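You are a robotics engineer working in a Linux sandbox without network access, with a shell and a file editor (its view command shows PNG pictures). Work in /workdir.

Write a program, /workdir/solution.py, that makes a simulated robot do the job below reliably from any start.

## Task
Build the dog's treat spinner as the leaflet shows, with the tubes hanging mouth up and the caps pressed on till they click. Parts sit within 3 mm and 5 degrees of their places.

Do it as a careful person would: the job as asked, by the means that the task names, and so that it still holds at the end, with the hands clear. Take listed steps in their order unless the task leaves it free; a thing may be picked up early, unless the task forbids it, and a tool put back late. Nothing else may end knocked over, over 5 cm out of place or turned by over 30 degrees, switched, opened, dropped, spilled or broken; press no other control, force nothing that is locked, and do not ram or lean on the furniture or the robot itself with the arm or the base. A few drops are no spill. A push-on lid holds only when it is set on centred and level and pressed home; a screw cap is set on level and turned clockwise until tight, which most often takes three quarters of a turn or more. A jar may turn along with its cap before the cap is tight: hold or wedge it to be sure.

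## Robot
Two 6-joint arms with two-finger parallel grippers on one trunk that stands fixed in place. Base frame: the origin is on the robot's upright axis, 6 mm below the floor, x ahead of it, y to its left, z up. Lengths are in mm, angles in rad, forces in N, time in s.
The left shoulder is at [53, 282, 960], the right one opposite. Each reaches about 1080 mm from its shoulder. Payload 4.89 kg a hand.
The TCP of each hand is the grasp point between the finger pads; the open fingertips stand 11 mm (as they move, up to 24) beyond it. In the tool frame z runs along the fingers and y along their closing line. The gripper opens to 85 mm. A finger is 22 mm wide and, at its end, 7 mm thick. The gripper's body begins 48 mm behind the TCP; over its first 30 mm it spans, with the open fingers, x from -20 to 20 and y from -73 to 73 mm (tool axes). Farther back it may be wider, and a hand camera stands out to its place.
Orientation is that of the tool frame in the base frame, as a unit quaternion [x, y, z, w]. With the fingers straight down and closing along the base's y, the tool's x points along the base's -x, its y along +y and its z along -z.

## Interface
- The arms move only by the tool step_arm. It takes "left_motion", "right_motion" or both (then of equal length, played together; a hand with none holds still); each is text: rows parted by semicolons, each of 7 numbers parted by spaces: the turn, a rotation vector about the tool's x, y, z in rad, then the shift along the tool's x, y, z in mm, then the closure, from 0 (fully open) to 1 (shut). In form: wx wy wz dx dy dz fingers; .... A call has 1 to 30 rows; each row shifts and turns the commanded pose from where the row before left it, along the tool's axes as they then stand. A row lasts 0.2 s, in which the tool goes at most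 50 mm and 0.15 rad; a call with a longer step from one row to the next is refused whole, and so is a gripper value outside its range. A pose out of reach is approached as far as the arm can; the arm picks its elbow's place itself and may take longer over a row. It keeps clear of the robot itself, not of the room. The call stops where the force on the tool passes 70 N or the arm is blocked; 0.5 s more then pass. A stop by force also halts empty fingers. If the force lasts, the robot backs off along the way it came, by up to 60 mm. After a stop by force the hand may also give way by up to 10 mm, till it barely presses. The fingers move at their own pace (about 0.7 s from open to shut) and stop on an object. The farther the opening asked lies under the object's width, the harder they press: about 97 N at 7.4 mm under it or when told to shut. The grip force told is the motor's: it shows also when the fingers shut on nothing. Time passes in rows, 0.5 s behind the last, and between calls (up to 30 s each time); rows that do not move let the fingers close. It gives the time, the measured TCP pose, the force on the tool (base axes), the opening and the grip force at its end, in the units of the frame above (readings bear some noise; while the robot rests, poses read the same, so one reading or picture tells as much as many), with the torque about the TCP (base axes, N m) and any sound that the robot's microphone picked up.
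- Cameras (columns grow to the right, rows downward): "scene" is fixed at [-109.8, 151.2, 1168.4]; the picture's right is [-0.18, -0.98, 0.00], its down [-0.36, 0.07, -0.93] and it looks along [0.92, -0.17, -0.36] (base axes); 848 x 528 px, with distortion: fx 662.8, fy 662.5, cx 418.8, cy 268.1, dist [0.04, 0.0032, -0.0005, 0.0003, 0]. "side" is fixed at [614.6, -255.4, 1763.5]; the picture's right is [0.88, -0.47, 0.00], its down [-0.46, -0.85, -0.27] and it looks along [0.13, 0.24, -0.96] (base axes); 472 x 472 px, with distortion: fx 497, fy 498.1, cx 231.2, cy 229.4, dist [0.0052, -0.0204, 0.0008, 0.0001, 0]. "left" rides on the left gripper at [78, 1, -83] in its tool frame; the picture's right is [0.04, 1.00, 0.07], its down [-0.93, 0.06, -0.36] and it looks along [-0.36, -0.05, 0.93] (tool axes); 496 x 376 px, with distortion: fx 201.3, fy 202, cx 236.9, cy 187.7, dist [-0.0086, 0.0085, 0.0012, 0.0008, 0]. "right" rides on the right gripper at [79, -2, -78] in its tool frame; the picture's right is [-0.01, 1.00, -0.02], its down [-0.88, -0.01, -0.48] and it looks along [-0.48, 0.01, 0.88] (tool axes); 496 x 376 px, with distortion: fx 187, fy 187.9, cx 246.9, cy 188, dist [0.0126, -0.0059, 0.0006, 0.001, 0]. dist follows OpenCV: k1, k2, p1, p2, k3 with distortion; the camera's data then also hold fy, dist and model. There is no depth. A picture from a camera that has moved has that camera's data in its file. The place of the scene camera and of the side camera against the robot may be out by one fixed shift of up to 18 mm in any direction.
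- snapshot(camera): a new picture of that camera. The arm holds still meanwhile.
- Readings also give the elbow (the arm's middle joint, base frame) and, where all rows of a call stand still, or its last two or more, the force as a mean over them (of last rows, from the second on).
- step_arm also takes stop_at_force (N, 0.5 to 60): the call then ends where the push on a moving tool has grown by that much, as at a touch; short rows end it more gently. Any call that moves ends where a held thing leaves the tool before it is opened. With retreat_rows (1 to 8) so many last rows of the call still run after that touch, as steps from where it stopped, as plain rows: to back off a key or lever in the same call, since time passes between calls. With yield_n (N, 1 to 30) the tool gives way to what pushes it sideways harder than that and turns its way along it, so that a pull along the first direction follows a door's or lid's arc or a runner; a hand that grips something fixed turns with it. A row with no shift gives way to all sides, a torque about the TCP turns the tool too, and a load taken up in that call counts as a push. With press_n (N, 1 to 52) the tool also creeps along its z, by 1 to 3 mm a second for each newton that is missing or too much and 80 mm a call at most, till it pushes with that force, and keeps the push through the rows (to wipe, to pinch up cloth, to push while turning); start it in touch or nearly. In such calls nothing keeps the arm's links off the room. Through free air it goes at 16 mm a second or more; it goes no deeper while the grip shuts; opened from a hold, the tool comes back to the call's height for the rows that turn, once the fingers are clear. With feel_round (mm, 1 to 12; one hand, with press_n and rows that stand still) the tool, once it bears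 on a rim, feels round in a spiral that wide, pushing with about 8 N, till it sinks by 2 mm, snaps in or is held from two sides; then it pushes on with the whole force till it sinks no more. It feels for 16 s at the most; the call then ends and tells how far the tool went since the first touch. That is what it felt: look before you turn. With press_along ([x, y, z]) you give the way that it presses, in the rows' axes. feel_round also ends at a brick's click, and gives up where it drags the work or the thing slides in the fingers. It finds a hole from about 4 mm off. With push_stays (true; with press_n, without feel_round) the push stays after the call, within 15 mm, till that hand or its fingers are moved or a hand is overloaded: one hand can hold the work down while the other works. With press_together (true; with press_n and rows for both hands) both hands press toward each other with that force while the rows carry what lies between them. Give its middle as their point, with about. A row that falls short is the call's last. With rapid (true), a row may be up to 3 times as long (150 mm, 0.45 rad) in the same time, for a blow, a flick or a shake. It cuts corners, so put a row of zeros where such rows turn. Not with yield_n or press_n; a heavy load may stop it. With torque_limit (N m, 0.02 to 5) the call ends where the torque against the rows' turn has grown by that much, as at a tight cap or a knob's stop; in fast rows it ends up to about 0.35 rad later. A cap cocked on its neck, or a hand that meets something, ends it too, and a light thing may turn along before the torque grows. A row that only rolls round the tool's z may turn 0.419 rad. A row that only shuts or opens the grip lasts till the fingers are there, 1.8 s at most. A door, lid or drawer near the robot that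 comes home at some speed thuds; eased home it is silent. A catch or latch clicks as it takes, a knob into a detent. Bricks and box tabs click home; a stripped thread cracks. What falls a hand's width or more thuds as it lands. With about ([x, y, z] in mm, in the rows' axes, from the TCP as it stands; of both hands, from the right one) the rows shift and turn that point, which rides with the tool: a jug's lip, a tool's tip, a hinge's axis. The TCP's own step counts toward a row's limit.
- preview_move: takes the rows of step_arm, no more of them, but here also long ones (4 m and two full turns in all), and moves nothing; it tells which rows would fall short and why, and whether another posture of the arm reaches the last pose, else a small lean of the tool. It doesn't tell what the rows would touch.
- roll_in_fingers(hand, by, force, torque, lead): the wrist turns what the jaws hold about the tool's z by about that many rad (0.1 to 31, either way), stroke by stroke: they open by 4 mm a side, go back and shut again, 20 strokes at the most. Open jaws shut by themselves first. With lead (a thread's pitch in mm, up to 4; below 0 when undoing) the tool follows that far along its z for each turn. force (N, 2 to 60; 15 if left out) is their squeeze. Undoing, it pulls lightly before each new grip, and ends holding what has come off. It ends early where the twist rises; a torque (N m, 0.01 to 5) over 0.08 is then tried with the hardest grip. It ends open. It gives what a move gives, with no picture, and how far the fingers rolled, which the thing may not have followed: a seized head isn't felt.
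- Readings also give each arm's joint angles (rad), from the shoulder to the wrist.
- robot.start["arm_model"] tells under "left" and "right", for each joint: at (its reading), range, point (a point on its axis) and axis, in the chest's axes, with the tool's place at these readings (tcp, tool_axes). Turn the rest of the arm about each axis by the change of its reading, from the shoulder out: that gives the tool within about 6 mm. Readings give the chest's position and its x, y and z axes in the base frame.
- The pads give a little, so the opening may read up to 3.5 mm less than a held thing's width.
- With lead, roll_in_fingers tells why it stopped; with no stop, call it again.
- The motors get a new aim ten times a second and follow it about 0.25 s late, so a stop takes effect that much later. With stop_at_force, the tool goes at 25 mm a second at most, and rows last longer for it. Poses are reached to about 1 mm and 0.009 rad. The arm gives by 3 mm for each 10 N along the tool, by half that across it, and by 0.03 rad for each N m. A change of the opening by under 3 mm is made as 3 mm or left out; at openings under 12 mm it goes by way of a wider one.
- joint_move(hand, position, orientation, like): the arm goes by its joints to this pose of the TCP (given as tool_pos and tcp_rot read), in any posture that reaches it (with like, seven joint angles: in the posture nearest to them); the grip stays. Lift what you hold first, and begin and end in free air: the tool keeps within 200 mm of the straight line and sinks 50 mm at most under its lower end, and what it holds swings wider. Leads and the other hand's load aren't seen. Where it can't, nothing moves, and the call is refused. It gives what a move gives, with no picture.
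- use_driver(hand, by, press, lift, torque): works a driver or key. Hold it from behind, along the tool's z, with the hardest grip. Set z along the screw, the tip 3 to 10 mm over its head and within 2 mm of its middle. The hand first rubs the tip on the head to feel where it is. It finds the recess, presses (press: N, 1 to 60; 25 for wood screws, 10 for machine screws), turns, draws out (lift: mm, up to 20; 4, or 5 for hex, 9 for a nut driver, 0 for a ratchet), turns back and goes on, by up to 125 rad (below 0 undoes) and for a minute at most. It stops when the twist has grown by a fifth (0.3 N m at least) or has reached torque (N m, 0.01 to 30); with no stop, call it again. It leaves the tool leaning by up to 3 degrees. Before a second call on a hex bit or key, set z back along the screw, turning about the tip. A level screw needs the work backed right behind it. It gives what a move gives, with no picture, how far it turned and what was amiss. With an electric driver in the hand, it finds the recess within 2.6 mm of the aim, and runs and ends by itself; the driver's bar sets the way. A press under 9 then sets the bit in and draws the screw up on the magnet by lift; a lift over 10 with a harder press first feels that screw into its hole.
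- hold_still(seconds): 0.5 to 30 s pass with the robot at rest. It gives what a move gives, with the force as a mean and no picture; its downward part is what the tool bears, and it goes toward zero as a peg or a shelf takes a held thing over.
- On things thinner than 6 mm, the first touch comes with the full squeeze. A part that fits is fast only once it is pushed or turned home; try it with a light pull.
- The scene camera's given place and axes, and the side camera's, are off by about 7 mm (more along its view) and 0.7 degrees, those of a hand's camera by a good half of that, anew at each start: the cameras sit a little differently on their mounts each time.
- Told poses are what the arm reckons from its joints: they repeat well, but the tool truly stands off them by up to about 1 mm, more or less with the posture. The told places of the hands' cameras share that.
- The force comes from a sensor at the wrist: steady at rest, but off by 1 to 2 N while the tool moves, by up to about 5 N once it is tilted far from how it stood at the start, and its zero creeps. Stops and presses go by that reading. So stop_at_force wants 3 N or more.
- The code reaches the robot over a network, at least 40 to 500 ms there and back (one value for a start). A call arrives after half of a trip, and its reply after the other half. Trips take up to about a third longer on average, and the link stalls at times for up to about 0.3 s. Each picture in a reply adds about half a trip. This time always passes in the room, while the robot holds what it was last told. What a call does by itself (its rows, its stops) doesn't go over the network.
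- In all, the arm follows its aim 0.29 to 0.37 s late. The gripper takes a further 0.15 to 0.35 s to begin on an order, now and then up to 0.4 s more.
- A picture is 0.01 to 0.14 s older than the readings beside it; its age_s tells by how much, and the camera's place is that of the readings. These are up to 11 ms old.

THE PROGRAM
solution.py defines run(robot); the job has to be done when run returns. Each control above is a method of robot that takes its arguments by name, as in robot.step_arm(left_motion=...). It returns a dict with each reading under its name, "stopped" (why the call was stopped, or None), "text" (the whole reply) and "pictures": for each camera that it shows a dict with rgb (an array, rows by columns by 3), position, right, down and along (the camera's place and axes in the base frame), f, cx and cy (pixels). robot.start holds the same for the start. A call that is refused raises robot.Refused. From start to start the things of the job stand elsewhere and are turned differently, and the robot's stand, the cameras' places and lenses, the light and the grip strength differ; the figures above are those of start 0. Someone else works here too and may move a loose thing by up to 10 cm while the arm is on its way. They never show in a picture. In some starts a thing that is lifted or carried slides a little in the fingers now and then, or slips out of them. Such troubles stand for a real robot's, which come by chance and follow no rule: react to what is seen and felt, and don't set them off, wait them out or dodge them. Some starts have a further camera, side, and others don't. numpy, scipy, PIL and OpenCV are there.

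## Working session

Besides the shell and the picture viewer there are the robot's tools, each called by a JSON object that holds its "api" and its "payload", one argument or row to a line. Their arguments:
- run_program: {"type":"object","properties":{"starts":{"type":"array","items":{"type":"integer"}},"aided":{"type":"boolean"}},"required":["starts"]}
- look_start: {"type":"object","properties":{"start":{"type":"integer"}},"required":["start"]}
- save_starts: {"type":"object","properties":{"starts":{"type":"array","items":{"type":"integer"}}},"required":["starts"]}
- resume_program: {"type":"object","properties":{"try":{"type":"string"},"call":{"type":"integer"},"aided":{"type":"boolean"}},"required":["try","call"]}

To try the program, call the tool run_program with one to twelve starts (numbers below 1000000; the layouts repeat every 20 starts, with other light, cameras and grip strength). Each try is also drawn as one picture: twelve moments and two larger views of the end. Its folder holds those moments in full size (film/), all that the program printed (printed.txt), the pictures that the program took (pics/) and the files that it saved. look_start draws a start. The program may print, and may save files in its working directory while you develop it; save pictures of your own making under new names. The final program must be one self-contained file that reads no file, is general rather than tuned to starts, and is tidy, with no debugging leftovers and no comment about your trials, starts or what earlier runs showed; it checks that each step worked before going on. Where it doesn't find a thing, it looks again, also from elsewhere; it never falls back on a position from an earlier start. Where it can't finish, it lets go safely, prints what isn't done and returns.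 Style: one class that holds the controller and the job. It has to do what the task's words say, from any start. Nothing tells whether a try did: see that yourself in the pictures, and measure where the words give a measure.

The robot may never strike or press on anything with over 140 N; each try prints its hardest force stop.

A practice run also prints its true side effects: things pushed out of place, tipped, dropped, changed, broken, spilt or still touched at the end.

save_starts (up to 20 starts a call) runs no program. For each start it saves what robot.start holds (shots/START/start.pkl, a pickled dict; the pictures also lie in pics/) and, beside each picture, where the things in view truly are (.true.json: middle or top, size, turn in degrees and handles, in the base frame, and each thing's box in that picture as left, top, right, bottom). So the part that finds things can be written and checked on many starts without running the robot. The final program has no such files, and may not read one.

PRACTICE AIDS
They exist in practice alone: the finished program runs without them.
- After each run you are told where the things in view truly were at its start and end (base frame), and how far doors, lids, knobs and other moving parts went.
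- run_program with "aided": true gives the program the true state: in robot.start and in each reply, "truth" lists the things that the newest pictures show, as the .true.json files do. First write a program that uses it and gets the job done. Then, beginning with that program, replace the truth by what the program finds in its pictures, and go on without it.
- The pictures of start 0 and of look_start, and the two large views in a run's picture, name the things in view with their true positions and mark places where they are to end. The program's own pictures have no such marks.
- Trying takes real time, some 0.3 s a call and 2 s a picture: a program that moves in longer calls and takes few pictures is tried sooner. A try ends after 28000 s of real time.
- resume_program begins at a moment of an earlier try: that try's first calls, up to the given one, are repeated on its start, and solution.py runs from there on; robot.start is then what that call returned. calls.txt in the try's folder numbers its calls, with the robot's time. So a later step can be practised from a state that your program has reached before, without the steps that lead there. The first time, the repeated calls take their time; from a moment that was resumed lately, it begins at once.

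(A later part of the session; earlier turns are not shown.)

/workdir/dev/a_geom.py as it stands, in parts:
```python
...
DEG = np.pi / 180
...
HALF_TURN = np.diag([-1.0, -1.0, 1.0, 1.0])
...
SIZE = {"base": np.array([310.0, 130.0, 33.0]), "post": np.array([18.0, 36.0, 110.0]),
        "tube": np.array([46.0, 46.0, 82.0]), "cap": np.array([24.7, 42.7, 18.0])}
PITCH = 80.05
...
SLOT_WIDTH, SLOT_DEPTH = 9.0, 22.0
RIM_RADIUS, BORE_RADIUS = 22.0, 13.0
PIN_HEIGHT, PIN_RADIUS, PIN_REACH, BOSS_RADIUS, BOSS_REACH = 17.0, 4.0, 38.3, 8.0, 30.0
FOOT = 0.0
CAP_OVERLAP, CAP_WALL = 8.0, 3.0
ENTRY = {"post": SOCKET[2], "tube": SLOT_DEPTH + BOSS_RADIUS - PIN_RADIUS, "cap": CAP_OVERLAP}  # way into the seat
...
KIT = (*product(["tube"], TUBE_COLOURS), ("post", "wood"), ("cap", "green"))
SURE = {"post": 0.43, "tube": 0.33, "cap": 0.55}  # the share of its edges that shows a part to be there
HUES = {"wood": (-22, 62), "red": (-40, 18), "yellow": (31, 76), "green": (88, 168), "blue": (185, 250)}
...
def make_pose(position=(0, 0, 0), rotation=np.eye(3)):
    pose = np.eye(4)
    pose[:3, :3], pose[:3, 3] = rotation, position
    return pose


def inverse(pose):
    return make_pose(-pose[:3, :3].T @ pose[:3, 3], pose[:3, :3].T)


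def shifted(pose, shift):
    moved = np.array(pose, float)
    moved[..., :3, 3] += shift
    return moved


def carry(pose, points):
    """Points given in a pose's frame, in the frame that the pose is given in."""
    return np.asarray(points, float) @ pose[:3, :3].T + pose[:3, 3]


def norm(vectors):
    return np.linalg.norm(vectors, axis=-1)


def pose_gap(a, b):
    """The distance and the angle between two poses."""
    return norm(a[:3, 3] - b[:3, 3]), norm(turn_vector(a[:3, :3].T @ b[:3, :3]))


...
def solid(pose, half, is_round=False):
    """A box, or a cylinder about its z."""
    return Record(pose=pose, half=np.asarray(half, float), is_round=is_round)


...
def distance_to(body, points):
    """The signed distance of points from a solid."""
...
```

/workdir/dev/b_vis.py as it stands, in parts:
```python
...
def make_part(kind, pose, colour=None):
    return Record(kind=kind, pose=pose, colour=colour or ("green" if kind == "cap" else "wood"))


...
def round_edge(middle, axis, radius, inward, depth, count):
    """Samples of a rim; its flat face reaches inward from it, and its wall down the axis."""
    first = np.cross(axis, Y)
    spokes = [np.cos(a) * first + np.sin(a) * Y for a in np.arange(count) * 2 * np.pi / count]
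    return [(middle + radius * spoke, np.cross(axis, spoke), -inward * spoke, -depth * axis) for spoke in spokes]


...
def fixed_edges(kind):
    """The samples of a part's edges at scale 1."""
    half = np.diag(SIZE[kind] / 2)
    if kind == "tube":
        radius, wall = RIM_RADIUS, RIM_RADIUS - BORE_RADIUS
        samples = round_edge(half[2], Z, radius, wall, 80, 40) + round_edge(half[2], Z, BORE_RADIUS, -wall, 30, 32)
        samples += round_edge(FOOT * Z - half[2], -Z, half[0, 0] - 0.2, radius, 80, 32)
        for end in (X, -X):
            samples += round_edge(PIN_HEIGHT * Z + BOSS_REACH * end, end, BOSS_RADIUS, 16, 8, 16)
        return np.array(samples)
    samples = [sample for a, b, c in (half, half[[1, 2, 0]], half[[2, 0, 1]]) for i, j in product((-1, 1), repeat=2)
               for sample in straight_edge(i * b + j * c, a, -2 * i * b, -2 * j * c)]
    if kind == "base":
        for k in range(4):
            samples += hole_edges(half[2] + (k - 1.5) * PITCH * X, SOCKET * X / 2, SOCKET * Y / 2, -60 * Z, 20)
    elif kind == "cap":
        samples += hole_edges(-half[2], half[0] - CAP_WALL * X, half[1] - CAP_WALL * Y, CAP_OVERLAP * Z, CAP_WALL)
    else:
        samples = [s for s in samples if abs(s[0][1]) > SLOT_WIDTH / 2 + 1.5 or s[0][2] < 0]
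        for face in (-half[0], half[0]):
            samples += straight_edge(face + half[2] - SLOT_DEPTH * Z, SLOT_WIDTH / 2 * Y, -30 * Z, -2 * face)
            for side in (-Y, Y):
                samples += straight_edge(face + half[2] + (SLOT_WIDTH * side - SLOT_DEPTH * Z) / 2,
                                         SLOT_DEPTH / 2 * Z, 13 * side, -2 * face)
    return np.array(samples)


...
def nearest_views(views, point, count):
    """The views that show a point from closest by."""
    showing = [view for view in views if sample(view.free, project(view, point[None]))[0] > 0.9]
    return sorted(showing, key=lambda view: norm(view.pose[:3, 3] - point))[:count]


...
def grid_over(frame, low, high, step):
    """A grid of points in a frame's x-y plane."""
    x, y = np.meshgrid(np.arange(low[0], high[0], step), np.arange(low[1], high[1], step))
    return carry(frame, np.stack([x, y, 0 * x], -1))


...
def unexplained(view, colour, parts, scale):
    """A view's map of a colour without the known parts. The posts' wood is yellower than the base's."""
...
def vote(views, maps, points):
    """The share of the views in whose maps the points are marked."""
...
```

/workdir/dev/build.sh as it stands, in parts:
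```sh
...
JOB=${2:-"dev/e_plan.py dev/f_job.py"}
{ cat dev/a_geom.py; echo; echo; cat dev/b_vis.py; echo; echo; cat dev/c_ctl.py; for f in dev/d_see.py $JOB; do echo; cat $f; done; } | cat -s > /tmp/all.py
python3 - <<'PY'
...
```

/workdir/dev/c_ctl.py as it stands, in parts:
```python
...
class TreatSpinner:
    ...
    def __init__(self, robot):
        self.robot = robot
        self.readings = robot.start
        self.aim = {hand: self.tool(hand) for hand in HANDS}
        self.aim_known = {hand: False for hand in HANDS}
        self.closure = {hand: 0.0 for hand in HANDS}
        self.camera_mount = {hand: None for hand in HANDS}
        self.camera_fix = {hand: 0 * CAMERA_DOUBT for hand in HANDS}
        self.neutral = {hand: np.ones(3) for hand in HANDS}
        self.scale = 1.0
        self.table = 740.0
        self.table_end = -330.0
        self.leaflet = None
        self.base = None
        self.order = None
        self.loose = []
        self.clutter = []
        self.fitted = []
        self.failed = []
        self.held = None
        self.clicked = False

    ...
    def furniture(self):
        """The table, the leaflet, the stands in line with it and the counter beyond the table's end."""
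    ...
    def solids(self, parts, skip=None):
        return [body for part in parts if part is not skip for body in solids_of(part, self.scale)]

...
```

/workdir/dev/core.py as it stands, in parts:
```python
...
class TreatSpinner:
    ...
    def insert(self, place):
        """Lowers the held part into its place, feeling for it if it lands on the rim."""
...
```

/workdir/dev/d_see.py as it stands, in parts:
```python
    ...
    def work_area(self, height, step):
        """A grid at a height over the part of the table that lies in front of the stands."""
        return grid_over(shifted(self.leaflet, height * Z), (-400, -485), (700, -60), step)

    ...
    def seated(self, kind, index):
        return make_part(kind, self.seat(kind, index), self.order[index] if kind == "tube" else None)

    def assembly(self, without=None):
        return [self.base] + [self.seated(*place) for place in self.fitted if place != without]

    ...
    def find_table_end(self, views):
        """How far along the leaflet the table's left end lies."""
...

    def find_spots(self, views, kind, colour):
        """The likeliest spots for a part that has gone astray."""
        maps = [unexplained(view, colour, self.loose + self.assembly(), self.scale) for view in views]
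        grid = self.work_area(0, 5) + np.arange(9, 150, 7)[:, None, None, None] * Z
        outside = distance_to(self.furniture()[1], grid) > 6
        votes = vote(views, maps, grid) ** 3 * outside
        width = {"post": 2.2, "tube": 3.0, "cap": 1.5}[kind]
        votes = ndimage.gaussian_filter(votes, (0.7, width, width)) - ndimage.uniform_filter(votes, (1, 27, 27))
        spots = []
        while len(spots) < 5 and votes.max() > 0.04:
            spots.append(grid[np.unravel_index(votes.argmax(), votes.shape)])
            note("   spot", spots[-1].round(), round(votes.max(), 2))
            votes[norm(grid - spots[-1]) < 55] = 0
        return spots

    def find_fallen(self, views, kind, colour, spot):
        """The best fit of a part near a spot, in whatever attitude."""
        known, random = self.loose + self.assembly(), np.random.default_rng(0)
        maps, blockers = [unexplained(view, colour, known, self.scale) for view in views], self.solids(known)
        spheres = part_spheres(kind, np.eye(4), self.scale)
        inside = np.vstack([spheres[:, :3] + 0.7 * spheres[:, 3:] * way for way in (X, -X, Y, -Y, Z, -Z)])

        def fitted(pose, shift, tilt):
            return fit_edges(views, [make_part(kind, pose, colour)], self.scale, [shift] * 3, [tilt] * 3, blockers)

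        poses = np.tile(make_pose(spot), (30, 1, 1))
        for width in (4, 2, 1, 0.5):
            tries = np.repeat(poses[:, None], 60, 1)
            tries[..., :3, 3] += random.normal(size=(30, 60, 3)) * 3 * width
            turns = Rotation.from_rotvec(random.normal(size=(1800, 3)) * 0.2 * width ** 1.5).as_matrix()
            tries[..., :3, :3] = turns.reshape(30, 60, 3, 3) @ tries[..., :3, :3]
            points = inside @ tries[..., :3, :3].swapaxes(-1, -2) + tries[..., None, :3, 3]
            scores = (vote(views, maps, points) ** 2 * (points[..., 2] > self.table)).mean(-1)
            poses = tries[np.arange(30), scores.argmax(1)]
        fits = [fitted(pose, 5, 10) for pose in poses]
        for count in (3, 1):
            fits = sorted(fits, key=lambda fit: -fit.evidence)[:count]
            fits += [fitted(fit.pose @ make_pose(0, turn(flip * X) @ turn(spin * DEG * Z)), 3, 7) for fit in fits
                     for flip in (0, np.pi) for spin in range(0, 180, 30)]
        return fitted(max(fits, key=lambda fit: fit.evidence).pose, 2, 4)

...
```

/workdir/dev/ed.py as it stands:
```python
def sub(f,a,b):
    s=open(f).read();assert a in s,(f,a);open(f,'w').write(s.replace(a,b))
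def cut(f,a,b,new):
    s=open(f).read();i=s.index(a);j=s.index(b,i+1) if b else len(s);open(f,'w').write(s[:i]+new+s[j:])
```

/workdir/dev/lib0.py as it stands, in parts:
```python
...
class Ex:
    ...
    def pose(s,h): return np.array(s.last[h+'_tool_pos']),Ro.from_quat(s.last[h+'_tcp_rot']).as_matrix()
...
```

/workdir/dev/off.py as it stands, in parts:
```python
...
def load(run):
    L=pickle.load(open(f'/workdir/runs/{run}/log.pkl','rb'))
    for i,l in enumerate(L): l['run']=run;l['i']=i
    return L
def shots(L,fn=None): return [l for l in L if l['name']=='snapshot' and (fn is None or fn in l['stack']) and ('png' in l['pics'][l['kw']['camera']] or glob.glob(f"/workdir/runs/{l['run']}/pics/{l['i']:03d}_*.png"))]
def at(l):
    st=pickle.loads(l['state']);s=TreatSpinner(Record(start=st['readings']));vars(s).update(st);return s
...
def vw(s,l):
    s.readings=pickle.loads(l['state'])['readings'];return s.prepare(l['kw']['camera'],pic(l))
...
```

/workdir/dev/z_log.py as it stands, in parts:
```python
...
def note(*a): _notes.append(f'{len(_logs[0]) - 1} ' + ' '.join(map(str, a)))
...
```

```bash
cd /workdir/dev && cat e_plan.py f_job.py
```

```text
    # ------------------------------------------------------------------------ planning

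    def above(self, hand, pose):
        """The pose at flight level from which the hand goes down to a pose; drawn back where that eases it."""
        spheres = self.load_spheres(hand)
        lowest = (carry(pose, spheres[:, :3])[:, 2] - spheres[:, 3]).min()
        high = shifted(pose, max(self.table + FLIGHT_LEVEL - lowest, 35) * Z)
        backs = np.arange(0, 161, 10)
        poses = np.array([shifted(high, -back * self.leaflet[:3, 1]) for back in backs])
        costs = backs / 100 + 6 * ramp(posture(hand, poses).strain, 0.9, 1.3)
        costs += 8 * ramp(self.clearance(hand, poses, spheres, self.furniture(), False), 22, -22)
        halfway = (poses + shifted(pose, 45 * Z)) / 2
        costs += 2 * ramp(self.clearance(hand, halfway, spheres, self.solids(self.loose + self.assembly()), False), 6, -14)
        return poses[costs.argmin()]

    def rate_poses(self, hand, poses, width, lift, skip=None, slack=0):
        """How awkward it is to grip or let go at tool poses, and to lift from them; inf where it can't be done."""
        lean = np.arccos(np.clip(-poses[:, 2, 2], -1, 1)) / DEG
        closed = hand_spheres(width)
        spheres = np.vstack([hand_spheres(width + 2 * FINGER_GAP), closed[closed[:, 3] < 4]])
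        strain = np.maximum(posture(hand, poses).strain, posture(hand, shifted(poses, lift * Z)).strain)
        costs = np.where((lean < 62 + 12 * slack) & (strain < 0.95 + 0.08 * slack), 0.8 * strain ** 2 + 0.5 * (lean / 45) ** 2, np.inf)
        for pose in self.failed:
            costs += 3 * ramp(norm((poses - pose)[:, :3, 3]) / 40 + norm((poses - pose)[:, :3, :3]).max(1), 1.2, 0)
        table, *stands = self.furniture()
        for bodies, least, ample in (([table], 1.2, 2.2), (stands, 5, 25), (self.solids(self.assembly()), 1.5, 6),
                                     (self.solids(self.loose, skip), 1, 6), (self.clutter, -12, 8)):
            rest = np.isfinite(costs)
            if rest.any():
                room = self.clearance(hand, poses[rest], spheres, bodies, other_arm=False)
                costs[rest] += np.where(room < least - 2 * slack, np.inf, ramp(room, ample, least) * (0.5 if least > 0 else 2.5))
        return costs

    def rate_grips(self, part, pose, chosen=True):
        """For both hands and all grips, or the chosen ones, how awkward it is to hold a part at a pose."""
        grips = grips_of(part.kind, self.scale)
        poses, costs = pose @ grips.poses, np.full((2, len(grips.poses)), np.inf)
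        chosen = np.broadcast_to(chosen, costs.shape) & (poses[:, 2, 2] < -0.4)
        for (row, hand), width in product(enumerate(HANDS), set(grips.widths)):
            some = chosen[row] & (grips.widths == width)
            if some.any():
                costs[row, some] = self.rate_poses(hand, poses[some], width, LIFT[part.kind], part)
        return costs + grips.costs / 2

    def rate_mounting(self, part, place):
        """The same for a part in its place in the spinner, either way round; the camera should see under it."""
        ratings = []
        for pose in (self.seat(*place), self.seat(*place) @ HALF_TURN):
            camera_rise = (pose @ grips_of(part.kind, self.scale).poses)[:, 2, 0]
            ratings.append(self.rate_grips(part, pose) + 1.2 * np.maximum(camera_rise, 0))
        return np.minimum(*ratings)

    def free_poses(self, part, faces):
        """For one free spot of the table after another, the handiest first, the poses of a part laid there."""
        spots = grid_over(self.leaflet, (-250, -390), (430, -150), 20).reshape(-1, 3)
        bodies = self.solids(self.loose + [self.base], part) + self.clutter
        room = np.min([distance_to(body, spots + 9 * Z) for body in bodies], 0)
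        room -= self.scale * {"post": 58, "tube": 50, "cap": 25}[part.kind]
        costs = norm(spots[:, :2] - (600, 0.4 * part.pose[1, 3])) - 4 * np.minimum(room, 35)
        costs[room < 8] = np.inf
        while np.isfinite(costs.min()):
            spot = spots[costs.argmin()]
            costs[norm(spots - spot) < 75] = np.inf
            yield np.array([resting_pose(part.kind, face, spot, yaw * DEG, self.scale)
                            for face in faces for yaw in range(0, 360, 20)])

    def plan_from(self, part, costs, layover=None):
        grips, (row, index) = grips_of(part.kind, self.scale), np.unravel_index(costs.argmin(), costs.shape)
        return Record(part=part, hand=HANDS[row], grip=grips.poses[index], width=grips.widths[index],
                      cost=costs.min(), layover=layover)

    def plan(self, parts, place):
        """The best way to bring one of the parts to a place: straight, or by way of a layover on the table."""
        ratings = [(part, self.rate_grips(part, part.pose), self.rate_mounting(part, place)) for part in parts]
        best = min((self.plan_from(part, taking + mounting) for part, taking, mounting in ratings),
                   key=lambda plan: plan.cost)
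        for part, taking, mounting in sorted(ratings, key=lambda rating: rating[1].min()):
            faces = FACES[part.kind][:2 if part.kind == "post" else -1]
            faces = [face for face in faces if face @ part.pose[2, :3] > -0.5 and (face[2] > part.pose[2, 2] - 0.7 or part.kind == "post")]
            for number, poses in enumerate(self.free_poses(part, faces)):
                if best.cost <= taking.min() + mounting.min() + 2 or (number > 1 and best.cost < 10 * number - 10):
                    break
                for pose in poses:
                    there = self.rate_grips(part, pose, np.isfinite(taking) | np.isfinite(mounting))
                    onward = min((there + mounting).min(), 12 - 5 * pose[2, 2] + pose[0, 2])
                    best = min(best, self.plan_from(part, taking + there + onward + 1, pose), key=lambda plan: plan.cost)
        if not np.isfinite(best.cost):
            raise Setback(f"no grip brings a {place[0]} to its place")
        return best
    # ------------------------------------------------------------------------ handling

    def lower(self, hand, goal, stride=5.0):
        """Goes down to a pose, unless the hand touches something first; tells how much is left of the way."""
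        self.glide(hand, goal, stride, stop_at_force=TOUCH)
        return norm(self.tool(hand)[:3, 3] - goal[:3, 3])

    def rise(self, hand, lift):
        """Goes straight up, and on to flight level."""
        clear = shifted(self.aim[hand], lift * Z)
        high = self.above(hand, self.aim[hand])
        way = between(self.aim[hand], clear, 12)
        self.play(hand, way + between(clear, high, 25) if high[2, 3] > clear[2, 3] else way)

    def move_fingers(self, hand, opening):
        self.set_opening(hand, opening)
        self.play(hand, [self.aim[hand]] * 2)

    def pick(self, plan):
        """Takes up a loose part, looking at it again on the way down."""
        hand, part = plan.hand, plan.part
        self.park(OTHER[hand])
        self.move_fingers(hand, plan.width + 2 * FINGER_GAP)
        self.travel(hand, self.above(hand, part.pose @ plan.grip))
        for height, stride in ((min(LIFT[part.kind], 60), 5), (0, 3)):
            self.locate(part, self.look(hand))
            if self.lower(hand, shifted(part.pose @ plan.grip, height * Z), stride) > 4:
                raise Setback(f"something is in the way over a {part.kind}")
        self.move_fingers(hand, plan.width - SQUEEZE)
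        if not -5 < self.opening(hand) - plan.width < 2.5:
            raise Setback(f"the fingers missed a {part.kind}")
        view = self.look(hand)
        miss = inverse(view.tool) @ part.pose @ plan.grip
        centred = make_pose(miss[:3, 3] * (X + Z), turn(turn_vector(miss[:3, :3]) * Y))
        part.pose = view.tool @ centred @ inverse(plan.grip)
        self.locate(part, view, masked=False)
        self.loose = [other for other in self.loose if other is not part]
        self.held = Record(hand=hand, part=part, width=plan.width, in_tool=inverse(view.tool) @ part.pose)
        self.held.seen = self.fit_held(view, self.held.in_tool, 1.5)
        self.rise(hand, LIFT[part.kind])

    def let_go(self):
        held, self.held = self.held, None
        self.move_fingers(held.hand, held.width + 2 * FINGER_GAP)
        self.rise(held.hand, LIFT[held.part.kind])

    def lay_down(self, pose):
        """Sets the held part on the table."""
        hand, part = self.held.hand, self.held.part
        self.travel(hand, self.above(hand, pose @ inverse(self.held.in_tool)))
        self.locate_held(self.look(hand))
        goal = pose @ inverse(self.held.in_tool)
        if self.lower(hand, shifted(goal, 8 * Z)) > 4 or self.lower(hand, shifted(goal, -Z), 1.5) > 6:
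            raise Setback(f"something is in the way under a {part.kind}")
        part.pose = pose
        self.loose.append(part)
        self.let_go()

    def mounting_pose(self, place):
        """The tool pose that puts the held part in its place."""
        held = self.held
        poses = np.array([self.seat(*place), self.seat(*place) @ HALF_TURN]) @ inverse(held.in_tool)
        costs = self.rate_poses(held.hand, poses, held.width, LIFT[place[0]], slack=1) + 1.2 * np.maximum(poses[:, 2, 0], 0)
        if not np.isfinite(costs.min()):
            raise Setback(f"a {place[0]} can't be mounted as it is held")
        return poses[np.argmin(costs + [0.05 * pose_gap(pose, self.aim[held.hand])[1] for pose in poses])]

    def line_up(self, place):
        """Brings the held part just over its place, checking the base and the hold on the way."""
        hand, kind, confirmed = self.held.hand, place[0], False
        for _ in range(5):
            self.travel(hand, self.above(hand, self.mounting_pose(place)))
            self.locate_held(self.look(hand))
            goal = self.mounting_pose(place)
            self.travel(hand, self.above(hand, goal))
            free = all(self.lower(hand, shifted(goal, height * Z)) < 4 for height in (LIFT[kind], ENTRY[kind] + 7))
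            view = self.look(hand)
            self.locate_held(view)
            in_place = free and (self.track_base([view]) or confirmed)
            distance, angle = pose_gap(goal, self.mounting_pose(place))
            if in_place and distance < 6 and angle < 5 * DEG:
                return self.mounting_pose(place)
            self.rise(hand, LIFT[kind] - ENTRY[kind])
            if not in_place:
                former = self.base.pose
                self.locate_base(self.circle_base(hand, 3))
                confirmed = pose_gap(former, self.base.pose)[0] < 3
        raise Setback(f"the way to the place of a {kind} is not free")

    def insert(self, place):
        """Lowers the held part into its place, feeling for it if it lands on the rim."""
        hand, kind = self.held.hand, place[0]
        goal, self.clicked = self.line_up(place), False
        self.glide(hand, shifted(goal, (ENTRY[kind] + 4) * Z))
        for feeling in (False, True, True):
            if feeling:
                self.play(hand, [self.aim[hand]] * 6, press_n=10, feel_round=4,
                          press_along=(-self.aim[hand][2, :3]).tolist())
            self.lower(hand, shifted(self.aim[hand], (goal[2, 3] - 2 - self.aim[hand][2, 3]) * Z), 1.2)
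            left = self.tool(hand)[2, 3] - goal[2, 3]
            note("   insert", place, feeling, np.round(self.base.pose[:3, :3].T @ (self.tool(hand) - goal)[:3, 3], 1), self.force(hand), self.clicked)
            if self.clicked or left < min(ENTRY[kind] - 2.5, 8):
                return
        raise Setback(f"a {kind} did not go into its place")

    def press(self, place):
        """Presses a part home from above with the shut fingers, harder each time till it clicks."""
        top = carry(self.seat(*place), SIZE[place[0]] * self.scale * Z / 2)
        poses = []
        for twist, lean in product(range(-180, 180, 15), range(-50, 51, 10)):
            rotation = hand_rotation(twist * DEG) @ turn(lean * DEG * Y)
            corner = (-11 * np.sign(round(rotation[2, 0], 2)), 0, fingertip(0))
            poses.append(make_pose(top - rotation @ corner, rotation))
        costs = np.array([self.rate_poses(hand, shifted(poses, 6 * Z), 0, 20) for hand in HANDS])
        costs += [[norm(self.aim[hand][:3, 3] - top) / 1000 + 0.05 * pose_gap(pose, self.aim[hand])[1]
                   for pose in poses] for hand in HANDS]
        if not np.isfinite(costs.min()):
            raise Setback(f"a {place[0]} is out of reach")
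        row, index = np.unravel_index(costs.argmin(), costs.shape)
        hand, on_base = HANDS[row], inverse(self.base.pose) @ poses[index]
        self.park(OTHER[hand])
        self.move_fingers(hand, 0)
        self.travel(hand, self.above(hand, poses[index]))
        if not self.track_base([self.look(hand)]) or self.lower(hand, shifted(self.base.pose @ on_base, 14 * Z)) > 4:
            raise Setback(f"the {place[0]} to be pressed is not where it was")
        for push in (25, 45, 58):
            if not self.clicked:
                self.glide(hand, shifted(self.base.pose @ on_base, -(3 + 0.35 * push) * Z), 1.0, stop_at_force=push)
                note("   press", push, self.clicked, self.readings["stopped"], np.round((self.tool(hand) - self.base.pose @ on_base)[:3, 3], 1))
        self.rise(hand, 20)

    # ------------------------------------------------------------------------ the job

    def places(self):
        """All places in the leaflet's order. The posts go in toward the left arm, which then leans over empty sockets."""
        sockets = sorted(range(4), key=lambda index: index * self.base.pose[:2, 0] @ (-0.3, 1))
        return [*product(["post"], sockets), *product(["tube"], range(3)), *product(["cap"], range(4))]

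    def mount(self, place):
        """Brings a part to a place, or a step nearer to it."""
        wanted = self.seated(*place)
        parts = [part for part in self.loose if (part.kind, part.colour) == (wanted.kind, wanted.colour)]
        if not parts:
            raise Setback(f"no {wanted.colour} {wanted.kind} is to be seen")
        plan = self.plan(parts, place)
        note(place, plan.hand, round(plan.cost, 1), plan.layover is not None, self.readings["t"])
        self.pick(plan)
        if plan.layover is not None:
            return self.lay_down(plan.layover)
        self.insert(place)
        self.fitted.append(place)
        self.let_go()
        if place[0] == "cap" and not self.clicked:
            self.press(place)
        note("   seated", self.is_seated(place, [self.look(plan.hand)]))

    def recover(self):
        """Empties the hands, lifts them and looks at everything anew."""
        for hand in HANDS:
            if not self.held and self.opening(hand) > 3:
                self.move_fingers(hand, self.opening(hand) + FINGER_GAP)
            self.rise(hand, 45)
        if self.held:
            part = self.held.part
            for poses in self.free_poses(part):
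                costs = self.rate_poses(self.held.hand, poses @ inverse(self.held.in_tool), self.held.width, LIFT[part.kind], slack=1)
                if np.isfinite(costs.min()):
                    self.lay_down(poses[costs.argmin()])
                    break
        self.scan()

    def build(self):
        self.calibrate()
        print(self.order, self.scale, self.table, len(self.loose), len(self.clutter))
        setbacks = 0
        while len(self.fitted) < 11 and setbacks < 10:
            try:
                self.mount(next(place for place in self.places() if place not in self.fitted))
            except Setback as setback:
                print("SETBACK", setback, self.readings["t"]); note("SETBACK", setback)
                setbacks += 1
                self.recover()
        views = self.circle_base("right", 3)
        print([int(self.is_seated(place, views)) for place in self.fitted])
        for hand in HANDS:
            self.park(hand)

def run(robot):
    TreatSpinner(robot).build()
```

```bash
cd /workdir/dev && cat z_log.py off.py ed.py lay.py t12.py t13.py t5.py; ls ../runs
```

```text
# ---- development logging (not in the final file)
import sys as _sys, pickle as _pickle, copy as _copy, time as _time
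_run = run
_notes = []
_logs = []
def note(*a): _notes.append(f'{len(_logs[0]) - 1} ' + ' '.join(map(str, a)))
class _Log:
    def __init__(s, robot):
        s._r = robot; s.Refused = robot.Refused; s.log = []; _logs.append(s.log)
        s.start = s._note('start', {}, robot.start, None, [])
    def _note(s, name, kw, r, state, stack):
        e = dict(name=name, kw=kw, reply={k: v for k, v in r.items() if k not in ('pictures', 'truth')}, truth=r.get('truth'), state=state, stack=stack,
                 pics={c: {k: v for k, v in p.items() if k != 'rgb'} | {'png': cv2.imencode('.png', p['rgb'])[1]} for c, p in (r.get('pictures') or {}).items()})
        s.log.append(e)
        return {k: v for k, v in r.items() if k != 'truth'}
    def __getattr__(s, name):
        def call(**kw):
            f = _sys._getframe(1); me = f.f_locals.get('self'); stack = []
            while f and f.f_code.co_name != 'run': stack.append(f.f_code.co_name); f = f.f_back
            state = _pickle.dumps({k: v for k, v in vars(me).items() if k not in ('robot', 'readings')} | {'readings': {k: v for k, v in me.readings.items() if k != 'pictures'}})
            return s._note(name, kw, getattr(s._r, name)(**kw), state, stack)
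        return call
def run(robot):
    r = _Log(robot); t = _time.process_time()
    try: _run(r)
    finally:
        open('notes.txt', 'w').write('\n'.join(_notes) + '\n'); _pickle.dump(r.log, open('log.pkl', 'wb')); print('cpu', round(_time.process_time() - t), 'calls', len(r.log))
import sys,pickle,time,glob;sys.path.insert(0,'/workdir/dev');sys.path.insert(0,'/workdir')
from core import *
import core
core.note=print
from sheet import sheet
np.set_printoptions(precision=2,suppress=True,linewidth=200)
def load(run):
    L=pickle.load(open(f'/workdir/runs/{run}/log.pkl','rb'))
    for i,l in enumerate(L): l['run']=run;l['i']=i
    return L
def shots(L,fn=None): return [l for l in L if l['name']=='snapshot' and (fn is None or fn in l['stack']) and ('png' in l['pics'][l['kw']['camera']] or glob.glob(f"/workdir/runs/{l['run']}/pics/{l['i']:03d}_*.png"))]
def at(l):
    st=pickle.loads(l['state']);s=TreatSpinner(Record(start=st['readings']));vars(s).update(st);return s
def pic(l):
    c=l['kw']['camera']
    if 'png' in l['pics'][c]: return dict(l['pics'][c],rgb=cv2.imdecode(l['pics'][c]['png'],1))
    return dict(l['pics'][c],rgb=cv2.imread(f"/workdir/runs/{l['run']}/pics/{l['i']:03d}_{c}.png")[:,:,::-1])
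def vw(s,l):
    s.readings=pickle.loads(l['state'])['readings'];return s.prepare(l['kw']['camera'],pic(l))
def things(ls):
    T={}
    for l in ls:
        for t in l['truth'] or []: T[(t['name'],tuple(t['centre']))]=t
    return list(T.values())
NAME={'post':'forked post','cap':'keeper cap','tube':'treat tube','base':'spinner base'}
def err(p,T):
    c=[t for t in T or [] if t['name']==NAME[p.kind]]
    if not c: return np.full(4,np.nan)
    t=min(c,key=lambda t:norm(p.pose[:3,3]-t['centre']))
    a=np.degrees(np.arctan2(p.pose[1,2],p.pose[0,2])) if p.kind=='post' and t['tilt']>45 else yaw(p.pose)
    return np.array([*(p.pose[:3,3]-t['centre']),(a-t['yaw']+90)%180-90])
def yaw(T): return np.degrees(np.arctan2(T[1,0],T[0,0]))
def draw(view,parts,scale,k=2,blockers=(),masked=True):
    im=cv2.resize((view.rgb[:,:,::-1]*(.75+.25*view.free[...,None])*255).astype(np.uint8),None,fx=k,fy=k,interpolation=cv2.INTER_CUBIC)
    for p in parts:
        t=trace_edges(view,p,scale,list(blockers)+[b for q in parts if q is not p for b in solids_of(q,scale)],3,masked)
        if not t: continue
        f=(t.rating*np.exp(-.5*(t.places/.7)**2)).max(1)
        for q,g in zip(project(view,t.points),f): cv2.circle(im,tuple(np.round((q+.5)*k-.5).astype(int)),1,(255,255,0) if g>.4 else (255,0,255),-1)
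    return im
def dump(L,a=0,b=None):
    for l in L[a:b]:
        r=l['reply'];st='<'.join(x for x in l['stack'] if x not in('play','glide','build','mount','look','<genexpr>','<listcomp>'))
        if l['name']=='step_arm':
            h='left' if 'left_motion' in l['kw'] else 'right';o={k:v for k,v in l['kw'].items() if 'motion' not in k and k!='press_along'}
            print(l['i'],round(r['t']),st,h[0],np.array(r[h+'_tool_pos']),'F',np.array(r[h+'_contact_force']),'w',r[h+'_grip_width'],round(r[h+'_grip_force']),*o.values(),(r['stopped'] or '')[:45],r.get('heard') or '')
        else: print(l['i'],l['name'],st)
def held_sheet(ls,cols=3,k=1,crop=None):
    ims=[]
    for l in ls:
        s=at(l);v=vw(s,l);P=s.assembly()
        if s.held: P=[make_part(s.held.part.kind,v.tool@s.held.in_tool,s.held.part.colour)]+P
        else: P=P+s.loose
        im=draw(v,P,s.scale,k,masked=False);cv2.putText(im,str(l['i']),(5,15),0,.5,(0,0,255),1);ims.append(im)
    sheet(ims,'/tmp/s.png',cols,1)
def remarks(r):
    L=load(r);out=[]
    for l in L[1:]:
        x=[x for x in l['reply'].get('text','').split('\n') if x and not x.startswith(('left_','right_','chest','t: ','hardest','stops so far','heard')) and 'joints allow' not in x and 'as was asked' not in x and 'mean' not in x and 'first touch' not in x]
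        if x and l['name']!='snapshot': out.append((l['i'],l['stack'][1:4],x))
    return out
def sub(f,a,b):
    s=open(f).read();assert a in s,(f,a);open(f,'w').write(s.replace(a,b))
def cut(f,a,b,new):
    s=open(f).read();i=s.index(a);j=s.index(b,i+1) if b else len(s);open(f,'w').write(s[:i]+new+s[j:])
from off import *
import geo
def layout(k):
    T=geo.truth(k)
    if k in(10,12): T=things(load(f'007_start{k}'))
    if k==12: T+=[dict(name=NAME[n],centre=c,yaw=y) for n,c,y in [('post',[600,103,747],-1),('post',[626,201,747],-8),('post',[767,108,747],-13),('post',[766,204,747],-21),('tube',[517,-346,778],176),('tube',[707,-392,778],-177),('tube',[792,-362,778],-94),('cap',[743,308,747],-72),('cap',[611,-378,747],-2),('cap',[632,-434,747],-81),('cap',[557,-254,747],-26)] if not any(norm(np.subtract(t['centre'],c))<3 for t in T)]
    T=[t for i,t in enumerate(T) if not any(u['name']==t['name'] and norm(np.subtract(t['centre'],u['centre'])[:2])<15 for u in T[:i])]
    s=TreatSpinner(Record(start=pickle.load(open(f'/workdir/shots/{k}/start.pkl','rb'))))
    b=[t for t in T if t['name']=='spinner base'][0];s.scale=b['size'][0]/310;s.table=b['foot_top_z'][0]
    s.base=make_part('base',make_pose((*b['centre'][:2],s.table+16.5*s.scale),turn(b['yaw']*DEG*Z)))
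    lf={1:(989,161,-85),3:(1129,196,-92),10:(1005,143,-91),12:(985,-25,-96),14:(1129,129,-96),7:(1089,11,-90)}.get(k)
    if not lf:
        l=[t for t in T if t['name']=='leaflet' and t['yaw']<0 and t['centre'][1]>-300]
        lf=(*l[0]['centre'][:2],l[0]['yaw']) if l else (b['centre'][0]+208,b['centre'][1]+115,-90)
    s.leaflet=make_pose((*lf[:2],s.table),turn(lf[2]*DEG*Z))
    if s.base.pose[:3,0]@s.leaflet[:3,0]<0: s.base.pose=s.base.pose@HALF_TURN
    col=list(TUBE_COLOURS)
    for kind in ('post','tube','cap'):
        for t in T:
            if t['name']==NAME[kind]: s.loose.append(make_part(kind,make_pose((*t['centre'][:2],s.table+abs(REST[kind]@SIZE[kind])[2]*s.scale/2),turn(t['yaw']*DEG*Z)@REST[kind]),col.pop() if kind=='tube' else None))
    s.order=list(np.random.default_rng(k).permutation(TUBE_COLOURS));return s
if __name__=='__main__':
  for k in eval(sys.argv[1]):
    s=layout(k);t=time.time();out=[]
    idx=sorted(range(4),key=lambda i:-norm(s.seat('post',i)[:2,3]-(60,420)))
    for place in [('post',i) for i in idx]+[('tube',i) for i in range(3)]+[('cap',i) for i in range(4)]:
        w=s.seated(*place);o=''
        for n in range(3):
            parts=[p for p in s.loose if (p.kind,p.colour)==(w.kind,w.colour)]
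            if not parts: o='none';break
            try: p=s.plan(parts,place)
            except Setback: o+='FAIL';break
            o+=f"{p.hand[0]}{np.degrees(np.arccos(min(1,-(p.part.pose@p.grip)[2,2]))):.0f}:{p.cost:.1f}"
            if p.layover is None: s.loose=[q for q in s.loose if q is not p.part];break
            p.part.pose=p.layover;o+='>'
        s.fitted.append(place);out.append(o)
    print(k,' '.join(out),f'{time.time()-t:.0f}s',flush=True)
from off import *
FITS={};_fe=core.fit_edges
def fe(*a,**k):
    f=_fe(*a,**k);FITS[id(f.pose)]=f;return f
core.fit_edges=fe
def stock(r,n=0):
    L=load(r);S=shots(L,'look_over_table')[6*n:6*n+6] if n>=0 else shots(L,'look_over_table')[-6:]
    s=pickle.load(open(f'/tmp/{r}.pkl','rb')) if r<'009' else at(L[S[-1]['i']+1])
    V=[vw(s,l) for l in S];t=time.time();s.take_stock(V);T=things(S)
    print(r,s.find_table_end(V),' '.join(f"{p.colour[0]}{FITS[id(p.pose)].support:.2f}/{p.pose[2,2]:.0f}/{norm(err(p,T)[:3]):.0f}" for p in s.loose),round(time.time()-t),flush=True)
    return s,V
if __name__=='__main__':
    for r in ['007_start1','007_start10','007_start14','007_start3','007_start7','008_start6','011_start18','011_start0']: stock(r)
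    s,V=stock('011_start3',-1)
    t=time.time();P=[p for p in s.loose if p.colour=='yellow']
    for i in range(4):
        p=s.plan(P,('tube',0));print(p.hand,p.cost,p.layover,time.time()-t)
        if p.layover is None: break
        P[0].pose=p.layover
from off import *
def test(r,S,targets):
    s=at(S[-1]);V=[vw(s,l) for l in S]
    for t in targets(s):
        lo,fi=s.loose,s.fitted
        if isinstance(t,tuple): p=s.seated(*t);s.fitted=[f for f in fi if f!=t]
        else: p=t;s.loose=[q for q in lo if q is not p]
        t0=time.time();sp=s.find_spots(V,p.kind,p.colour);out=[]
        for x in sp[:2]:
            f=s.find_fallen(nearest_views(V,x,3),p.kind,p.colour,x);g=min(pose_gap(f.pose,p.pose),pose_gap(f.pose@HALF_TURN,p.pose),key=lambda g:g[1])
            out.append(f"[{norm(x-p.pose[:3,3]):.0f} -> {g[0]:.1f}mm {g[1]/DEG:.0f}deg {f.support:.2f} n{f.count:.0f}]")
        print(r,p.kind,p.colour,*out,round(time.time()-t0),flush=True);s.loose,s.fitted=lo,fi
core.note=lambda *a:0
if __name__=='__main__':
  if sys.argv[1]=='0':
    L=load('011_start3');test('3',shots(L,'look_over_table')[-6:]+shots(L)[-3:],lambda s:[make_part('tube',make_pose((981,-123,769)),'yellow')]+s.loose[:4]+[('post',1),('post',3)])
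  else:
    L=load('011_start18');test('18',shots(L,'look_over_table')[-6:]+shots(L)[-3:],lambda s:s.loose[:6])
    L=load('011_start1');test('1',shots(L)[-3:],lambda s:[('tube',0),('tube',1),('cap',1)])
from off import *
def calib(r,extra=True,show=True):
    L=load(r);S=shots(L,'circle_base')[:12]+(shots(L,'look_over_table')[:6] if extra else []);s=at(S[0]);s.fitted=[];s.camera_fix={h:0*CAMERA_DOUBT for h in HANDS}
    s.table=740;s.take_base(s.find_base([vw(s,l) for l in shots(L,'survey')[-2:]]))
    for sh in (8,4,2):
        V=[vw(s,l) for l in S]
        f=fit_edges(V,[s.base],s.scale,[sh]*3,(0,0,1),grow=.02,fixes=s.camera_fix);s.take_base(f);s.camera_fix=f.fixes
    T=things(S);b=[t for t in T if t['name']=='spinner base'][0]
    print(r,err(s.base,T),'len',round(f.scale*310,1),b['size'][0],round(f.support,2),round(min(f.supports),2),'top',round(s.table+33*s.scale,1),b['foot_top_z'],round(s.table,1))
    if show:
        for x in f.fixes.values(): print('     ',x[:3],x[3:6]/DEG,x[6:7]*100,x[7:9],x[9:]*100)
    s.leaflet[2,3]=s.table;pickle.dump(s,open(f'/tmp/{r}.pkl','wb'))
if __name__=='__main__':
  for r in sorted(glob.glob('/workdir/runs/00[78]*')): calib(r.split('/')[-1])
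003_start18
004_start18
005_start18
006_start0
006_start3
007_start1
007_start10
007_start12
007_start14
007_start3
007_start7
008_start6
009_start6
010_start6
011_start0
011_start1
011_start18
011_start3
```

View /workdir/start0/pics/000_scene.png

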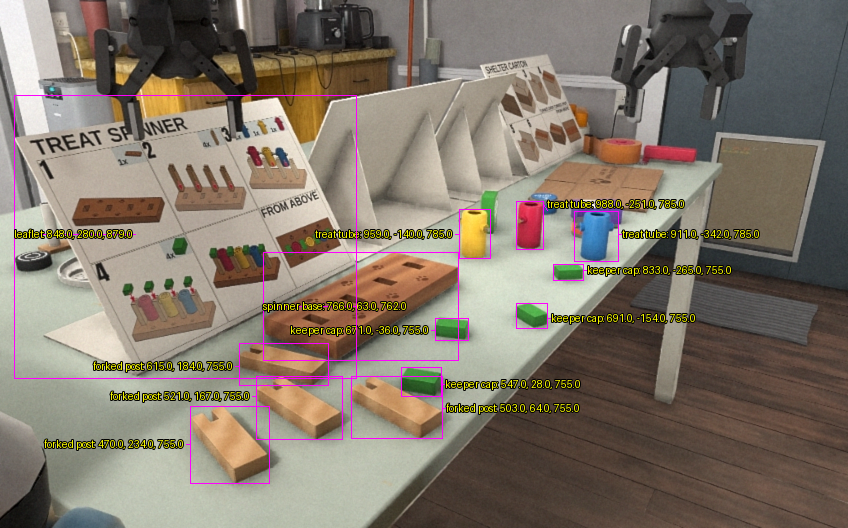

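```bash
cd /workdir/dev && cat > /tmp/e1.py <<'EOF'
import sys; sys.path.insert(0,'/workdir/dev')
from ed import *
sub('a_geom.py','"tube": np.array([46.0, 46.0, 82.0])','"tube": np.array([45.4, 45.4, 81.6])')
sub('a_geom.py','''RIM_RADIUS, BORE_RADIUS = 22.0, 13.0
PIN_HEIGHT, PIN_RADIUS, PIN_REACH, BOSS_RADIUS, BOSS_REACH = 17.0, 4.0, 38.3, 8.0, 30.0
FOOT = 0.0
''','''RIM_RADIUS, BORE_RADIUS = 21.1, 12.4
PIN_HEIGHT, PIN_RADIUS, PIN_REACH, BOSS_RADIUS, BOSS_REACH = 17.2, 3.8, 38.3, 7.7, 28.5
''')
sub('a_geom.py','"tube": 0.33, "cap": 0.55}','"tube": 0.42, "cap": 0.55}')
sub('b_vis.py','round_edge(FOOT * Z - half[2]','round_edge(Z - half[2]')
cut('d_see.py','    def find_spots(','    def find_fallen(','''    def find_spots(self, views, kind, colour):
        """The likeliest spots for a part that has gone astray, low over the table or anywhere on the spinner."""
        known = self.loose + self.assembly()
        grid = self.work_area(0, 5) + np.arange(9, 150, 7)[:, None, None, None] * Z
        over_base = distance_to(solid(self.base.pose, SIZE["base"] / 2 + (20, 20, 150)), grid) < 0
        possible = (over_base | (grid[..., 2] < self.table + 40)) & (distance_to(self.furniture()[1], grid) > 8)
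        for body in self.solids(known):
            possible &= distance_to(body, grid) > 2
        votes = possible * vote(views, [unexplained(view, colour, known, self.scale) for view in views], grid) ** 3
        width = {"post": 2.2, "tube": 3.0, "cap": 1.5}[kind]
        votes = ndimage.gaussian_filter(votes, (0.7, width, width))
        for body in self.first_clutter:
            votes[distance_to(body, grid) < 12] *= 0.3
        spots = []
        while len(spots) < 4 and votes.max() > 0.04:
            spots.append(grid[np.unravel_index(votes.argmax(), votes.shape)])
            note("   spot", spots[-1].round(), round(votes.max(), 2))
            votes[norm(grid - spots[-1]) < 55] = 0
        return spots

''')
sub('d_see.py','return grid_over(shifted(self.leaflet, height * Z), (-400, -485), (700, -60), step)','return grid_over(shifted(self.leaflet, height * Z), (-400, -485), (700, -60), step)')
sub('c_ctl.py','        self.clutter = []\n','        self.clutter = []\n        self.first_clutter = []\n')
EOF
python3 /tmp/e1.py && ./build.sh none && cat > t13.py <<'EOF'
from off import *
def test(r,S,targets,fit=False):
    s=at(S[-1]);V=[vw(s,l) for l in S];s.first_clutter=s.clutter
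    s.table_end=s.find_table_end(V) if len(V)>5 else -380
    for t in targets(s):
        lo,fi=s.loose,s.fitted
        if isinstance(t,tuple): p=s.seated(*t);s.fitted=[f for f in fi if f!=t]
        else: p=t;s.loose=[q for q in lo if q is not p]
        t0=time.time();N.clear();sp=s.find_spots(V,p.kind,p.colour);out=[]
        for x,n in zip(sp,list(N)):
            o=f"[{norm(x-p.pose[:3,3]):.0f} v{n[2]:.2f}"
            if norm(x-p.pose[:3,3])>50: o+=' @'+','.join(f'{a:.0f}' for a in carry(inverse(s.leaflet),x))
            if fit:
                f=s.find_fallen(nearest_views(V,x,3),p.kind,p.colour,x);g=min(pose_gap(f.pose,p.pose),pose_gap(f.pose@HALF_TURN,p.pose),key=lambda g:g[1])
                o+=f" -> {g[0]:.1f}mm {g[1]/DEG:.0f}deg {f.support:.2f} n{f.count:.0f}"
            out.append(o+']')
        print(r,p.kind,p.colour,*out,round(time.time()-t0),flush=True);s.loose,s.fitted=lo,fi
N=[];core.note=lambda *a:N.append(a)
if __name__=='__main__':
  fit=len(sys.argv)>2
  if sys.argv[1]=='0':
    L=load('011_start3');test('3',shots(L,'look_over_table')[-6:]+shots(L)[-3:],lambda s:[make_part('tube',make_pose((981,-123,769)),'yellow')]+s.loose[:4]+[('post',1),('post',3)],fit)
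  else:
    L=load('011_start18');test('18',shots(L,'look_over_table')[-6:]+shots(L)[-3:],lambda s:s.loose[:6],fit)
    L=load('011_start1');test('1',shots(L)[-3:],lambda s:[('tube',0),('tube',1),('cap',1)],fit)
EOF
export OMP_NUM_THREADS=1; (python3 t13.py 0 > /tmp/a.txt 2>&1 & python3 t13.py 1 > /tmp/b.txt 2>&1; wait); cat /tmp/a.txt /tmp/b.txt
```

```text
1459 dev/core.py
3 tube yellow [44 v0.36] [51 v0.27 @340,-100,16] [44 v0.14] [24 v0.05] 1
3 tube red [11 v0.39] [860 v0.10 @-375,-375,30] [86 v0.07 @515,-340,9] [57 v0.06 @530,-405,9] 1
3 tube blue [18 v0.51] [278 v0.11 @695,-260,30] [251 v0.08 @660,-215,23] 1
3 cap green [4 v0.70] [559 v0.28 @555,-220,23] [561 v0.14 @565,-275,23] 1
3 cap green [2 v0.55] [521 v0.28 @555,-220,23] [509 v0.14 @565,-275,23] 1
3 post wood [47 v0.47] [487 v0.44 @-400,-230,23] [249 v0.43 @330,-190,30] [105 v0.37 @25,-125,100] 1
3 post wood [157 v0.66 @330,-100,16] [643 v0.44 @-400,-230,23] [96 v0.44 @325,-190,30] [40 v0.38] 1
18 tube red [34 v0.58] [233 v0.08 @490,-485,9] [50 v0.08] [250 v0.07 @560,-485,30] 1
18 tube yellow [14 v0.63] [69 v0.31 @445,-100,9] [51 v0.10 @385,-190,30] [121 v0.08 @490,-65,9] 1
18 tube blue [20 v0.42] [361 v0.13 @695,-240,30] [55 v0.07 @430,-410,30] [308 v0.04 @655,-280,30] 1
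18 post wood [6 v0.55] [470 v0.49 @430,-115,16] [49 v0.38] [287 v0.30 @150,-140,107] 1
18 post wood [17 v0.72] [39 v0.69] [533 v0.49 @430,-115,16] [270 v0.30 @150,-140,107] 1
18 cap green [1 v0.76] [252 v0.17 @570,-150,30] [310 v0.13 @620,-120,9] 1
1 tube red [53 v0.11 @50,-215,135] [398 v0.04 @-345,-120,30] 0
1 tube yellow [167 v0.06 @90,-120,44] [149 v0.06 @50,-130,114] [141 v0.05 @110,-150,100] [125 v0.05 @80,-170,142] 0
1 cap green [15 v0.08] [431 v0.07 @465,-210,30] [101 v0.06 @80,-150,86] [156 v0.05 @115,-105,79] 0
```

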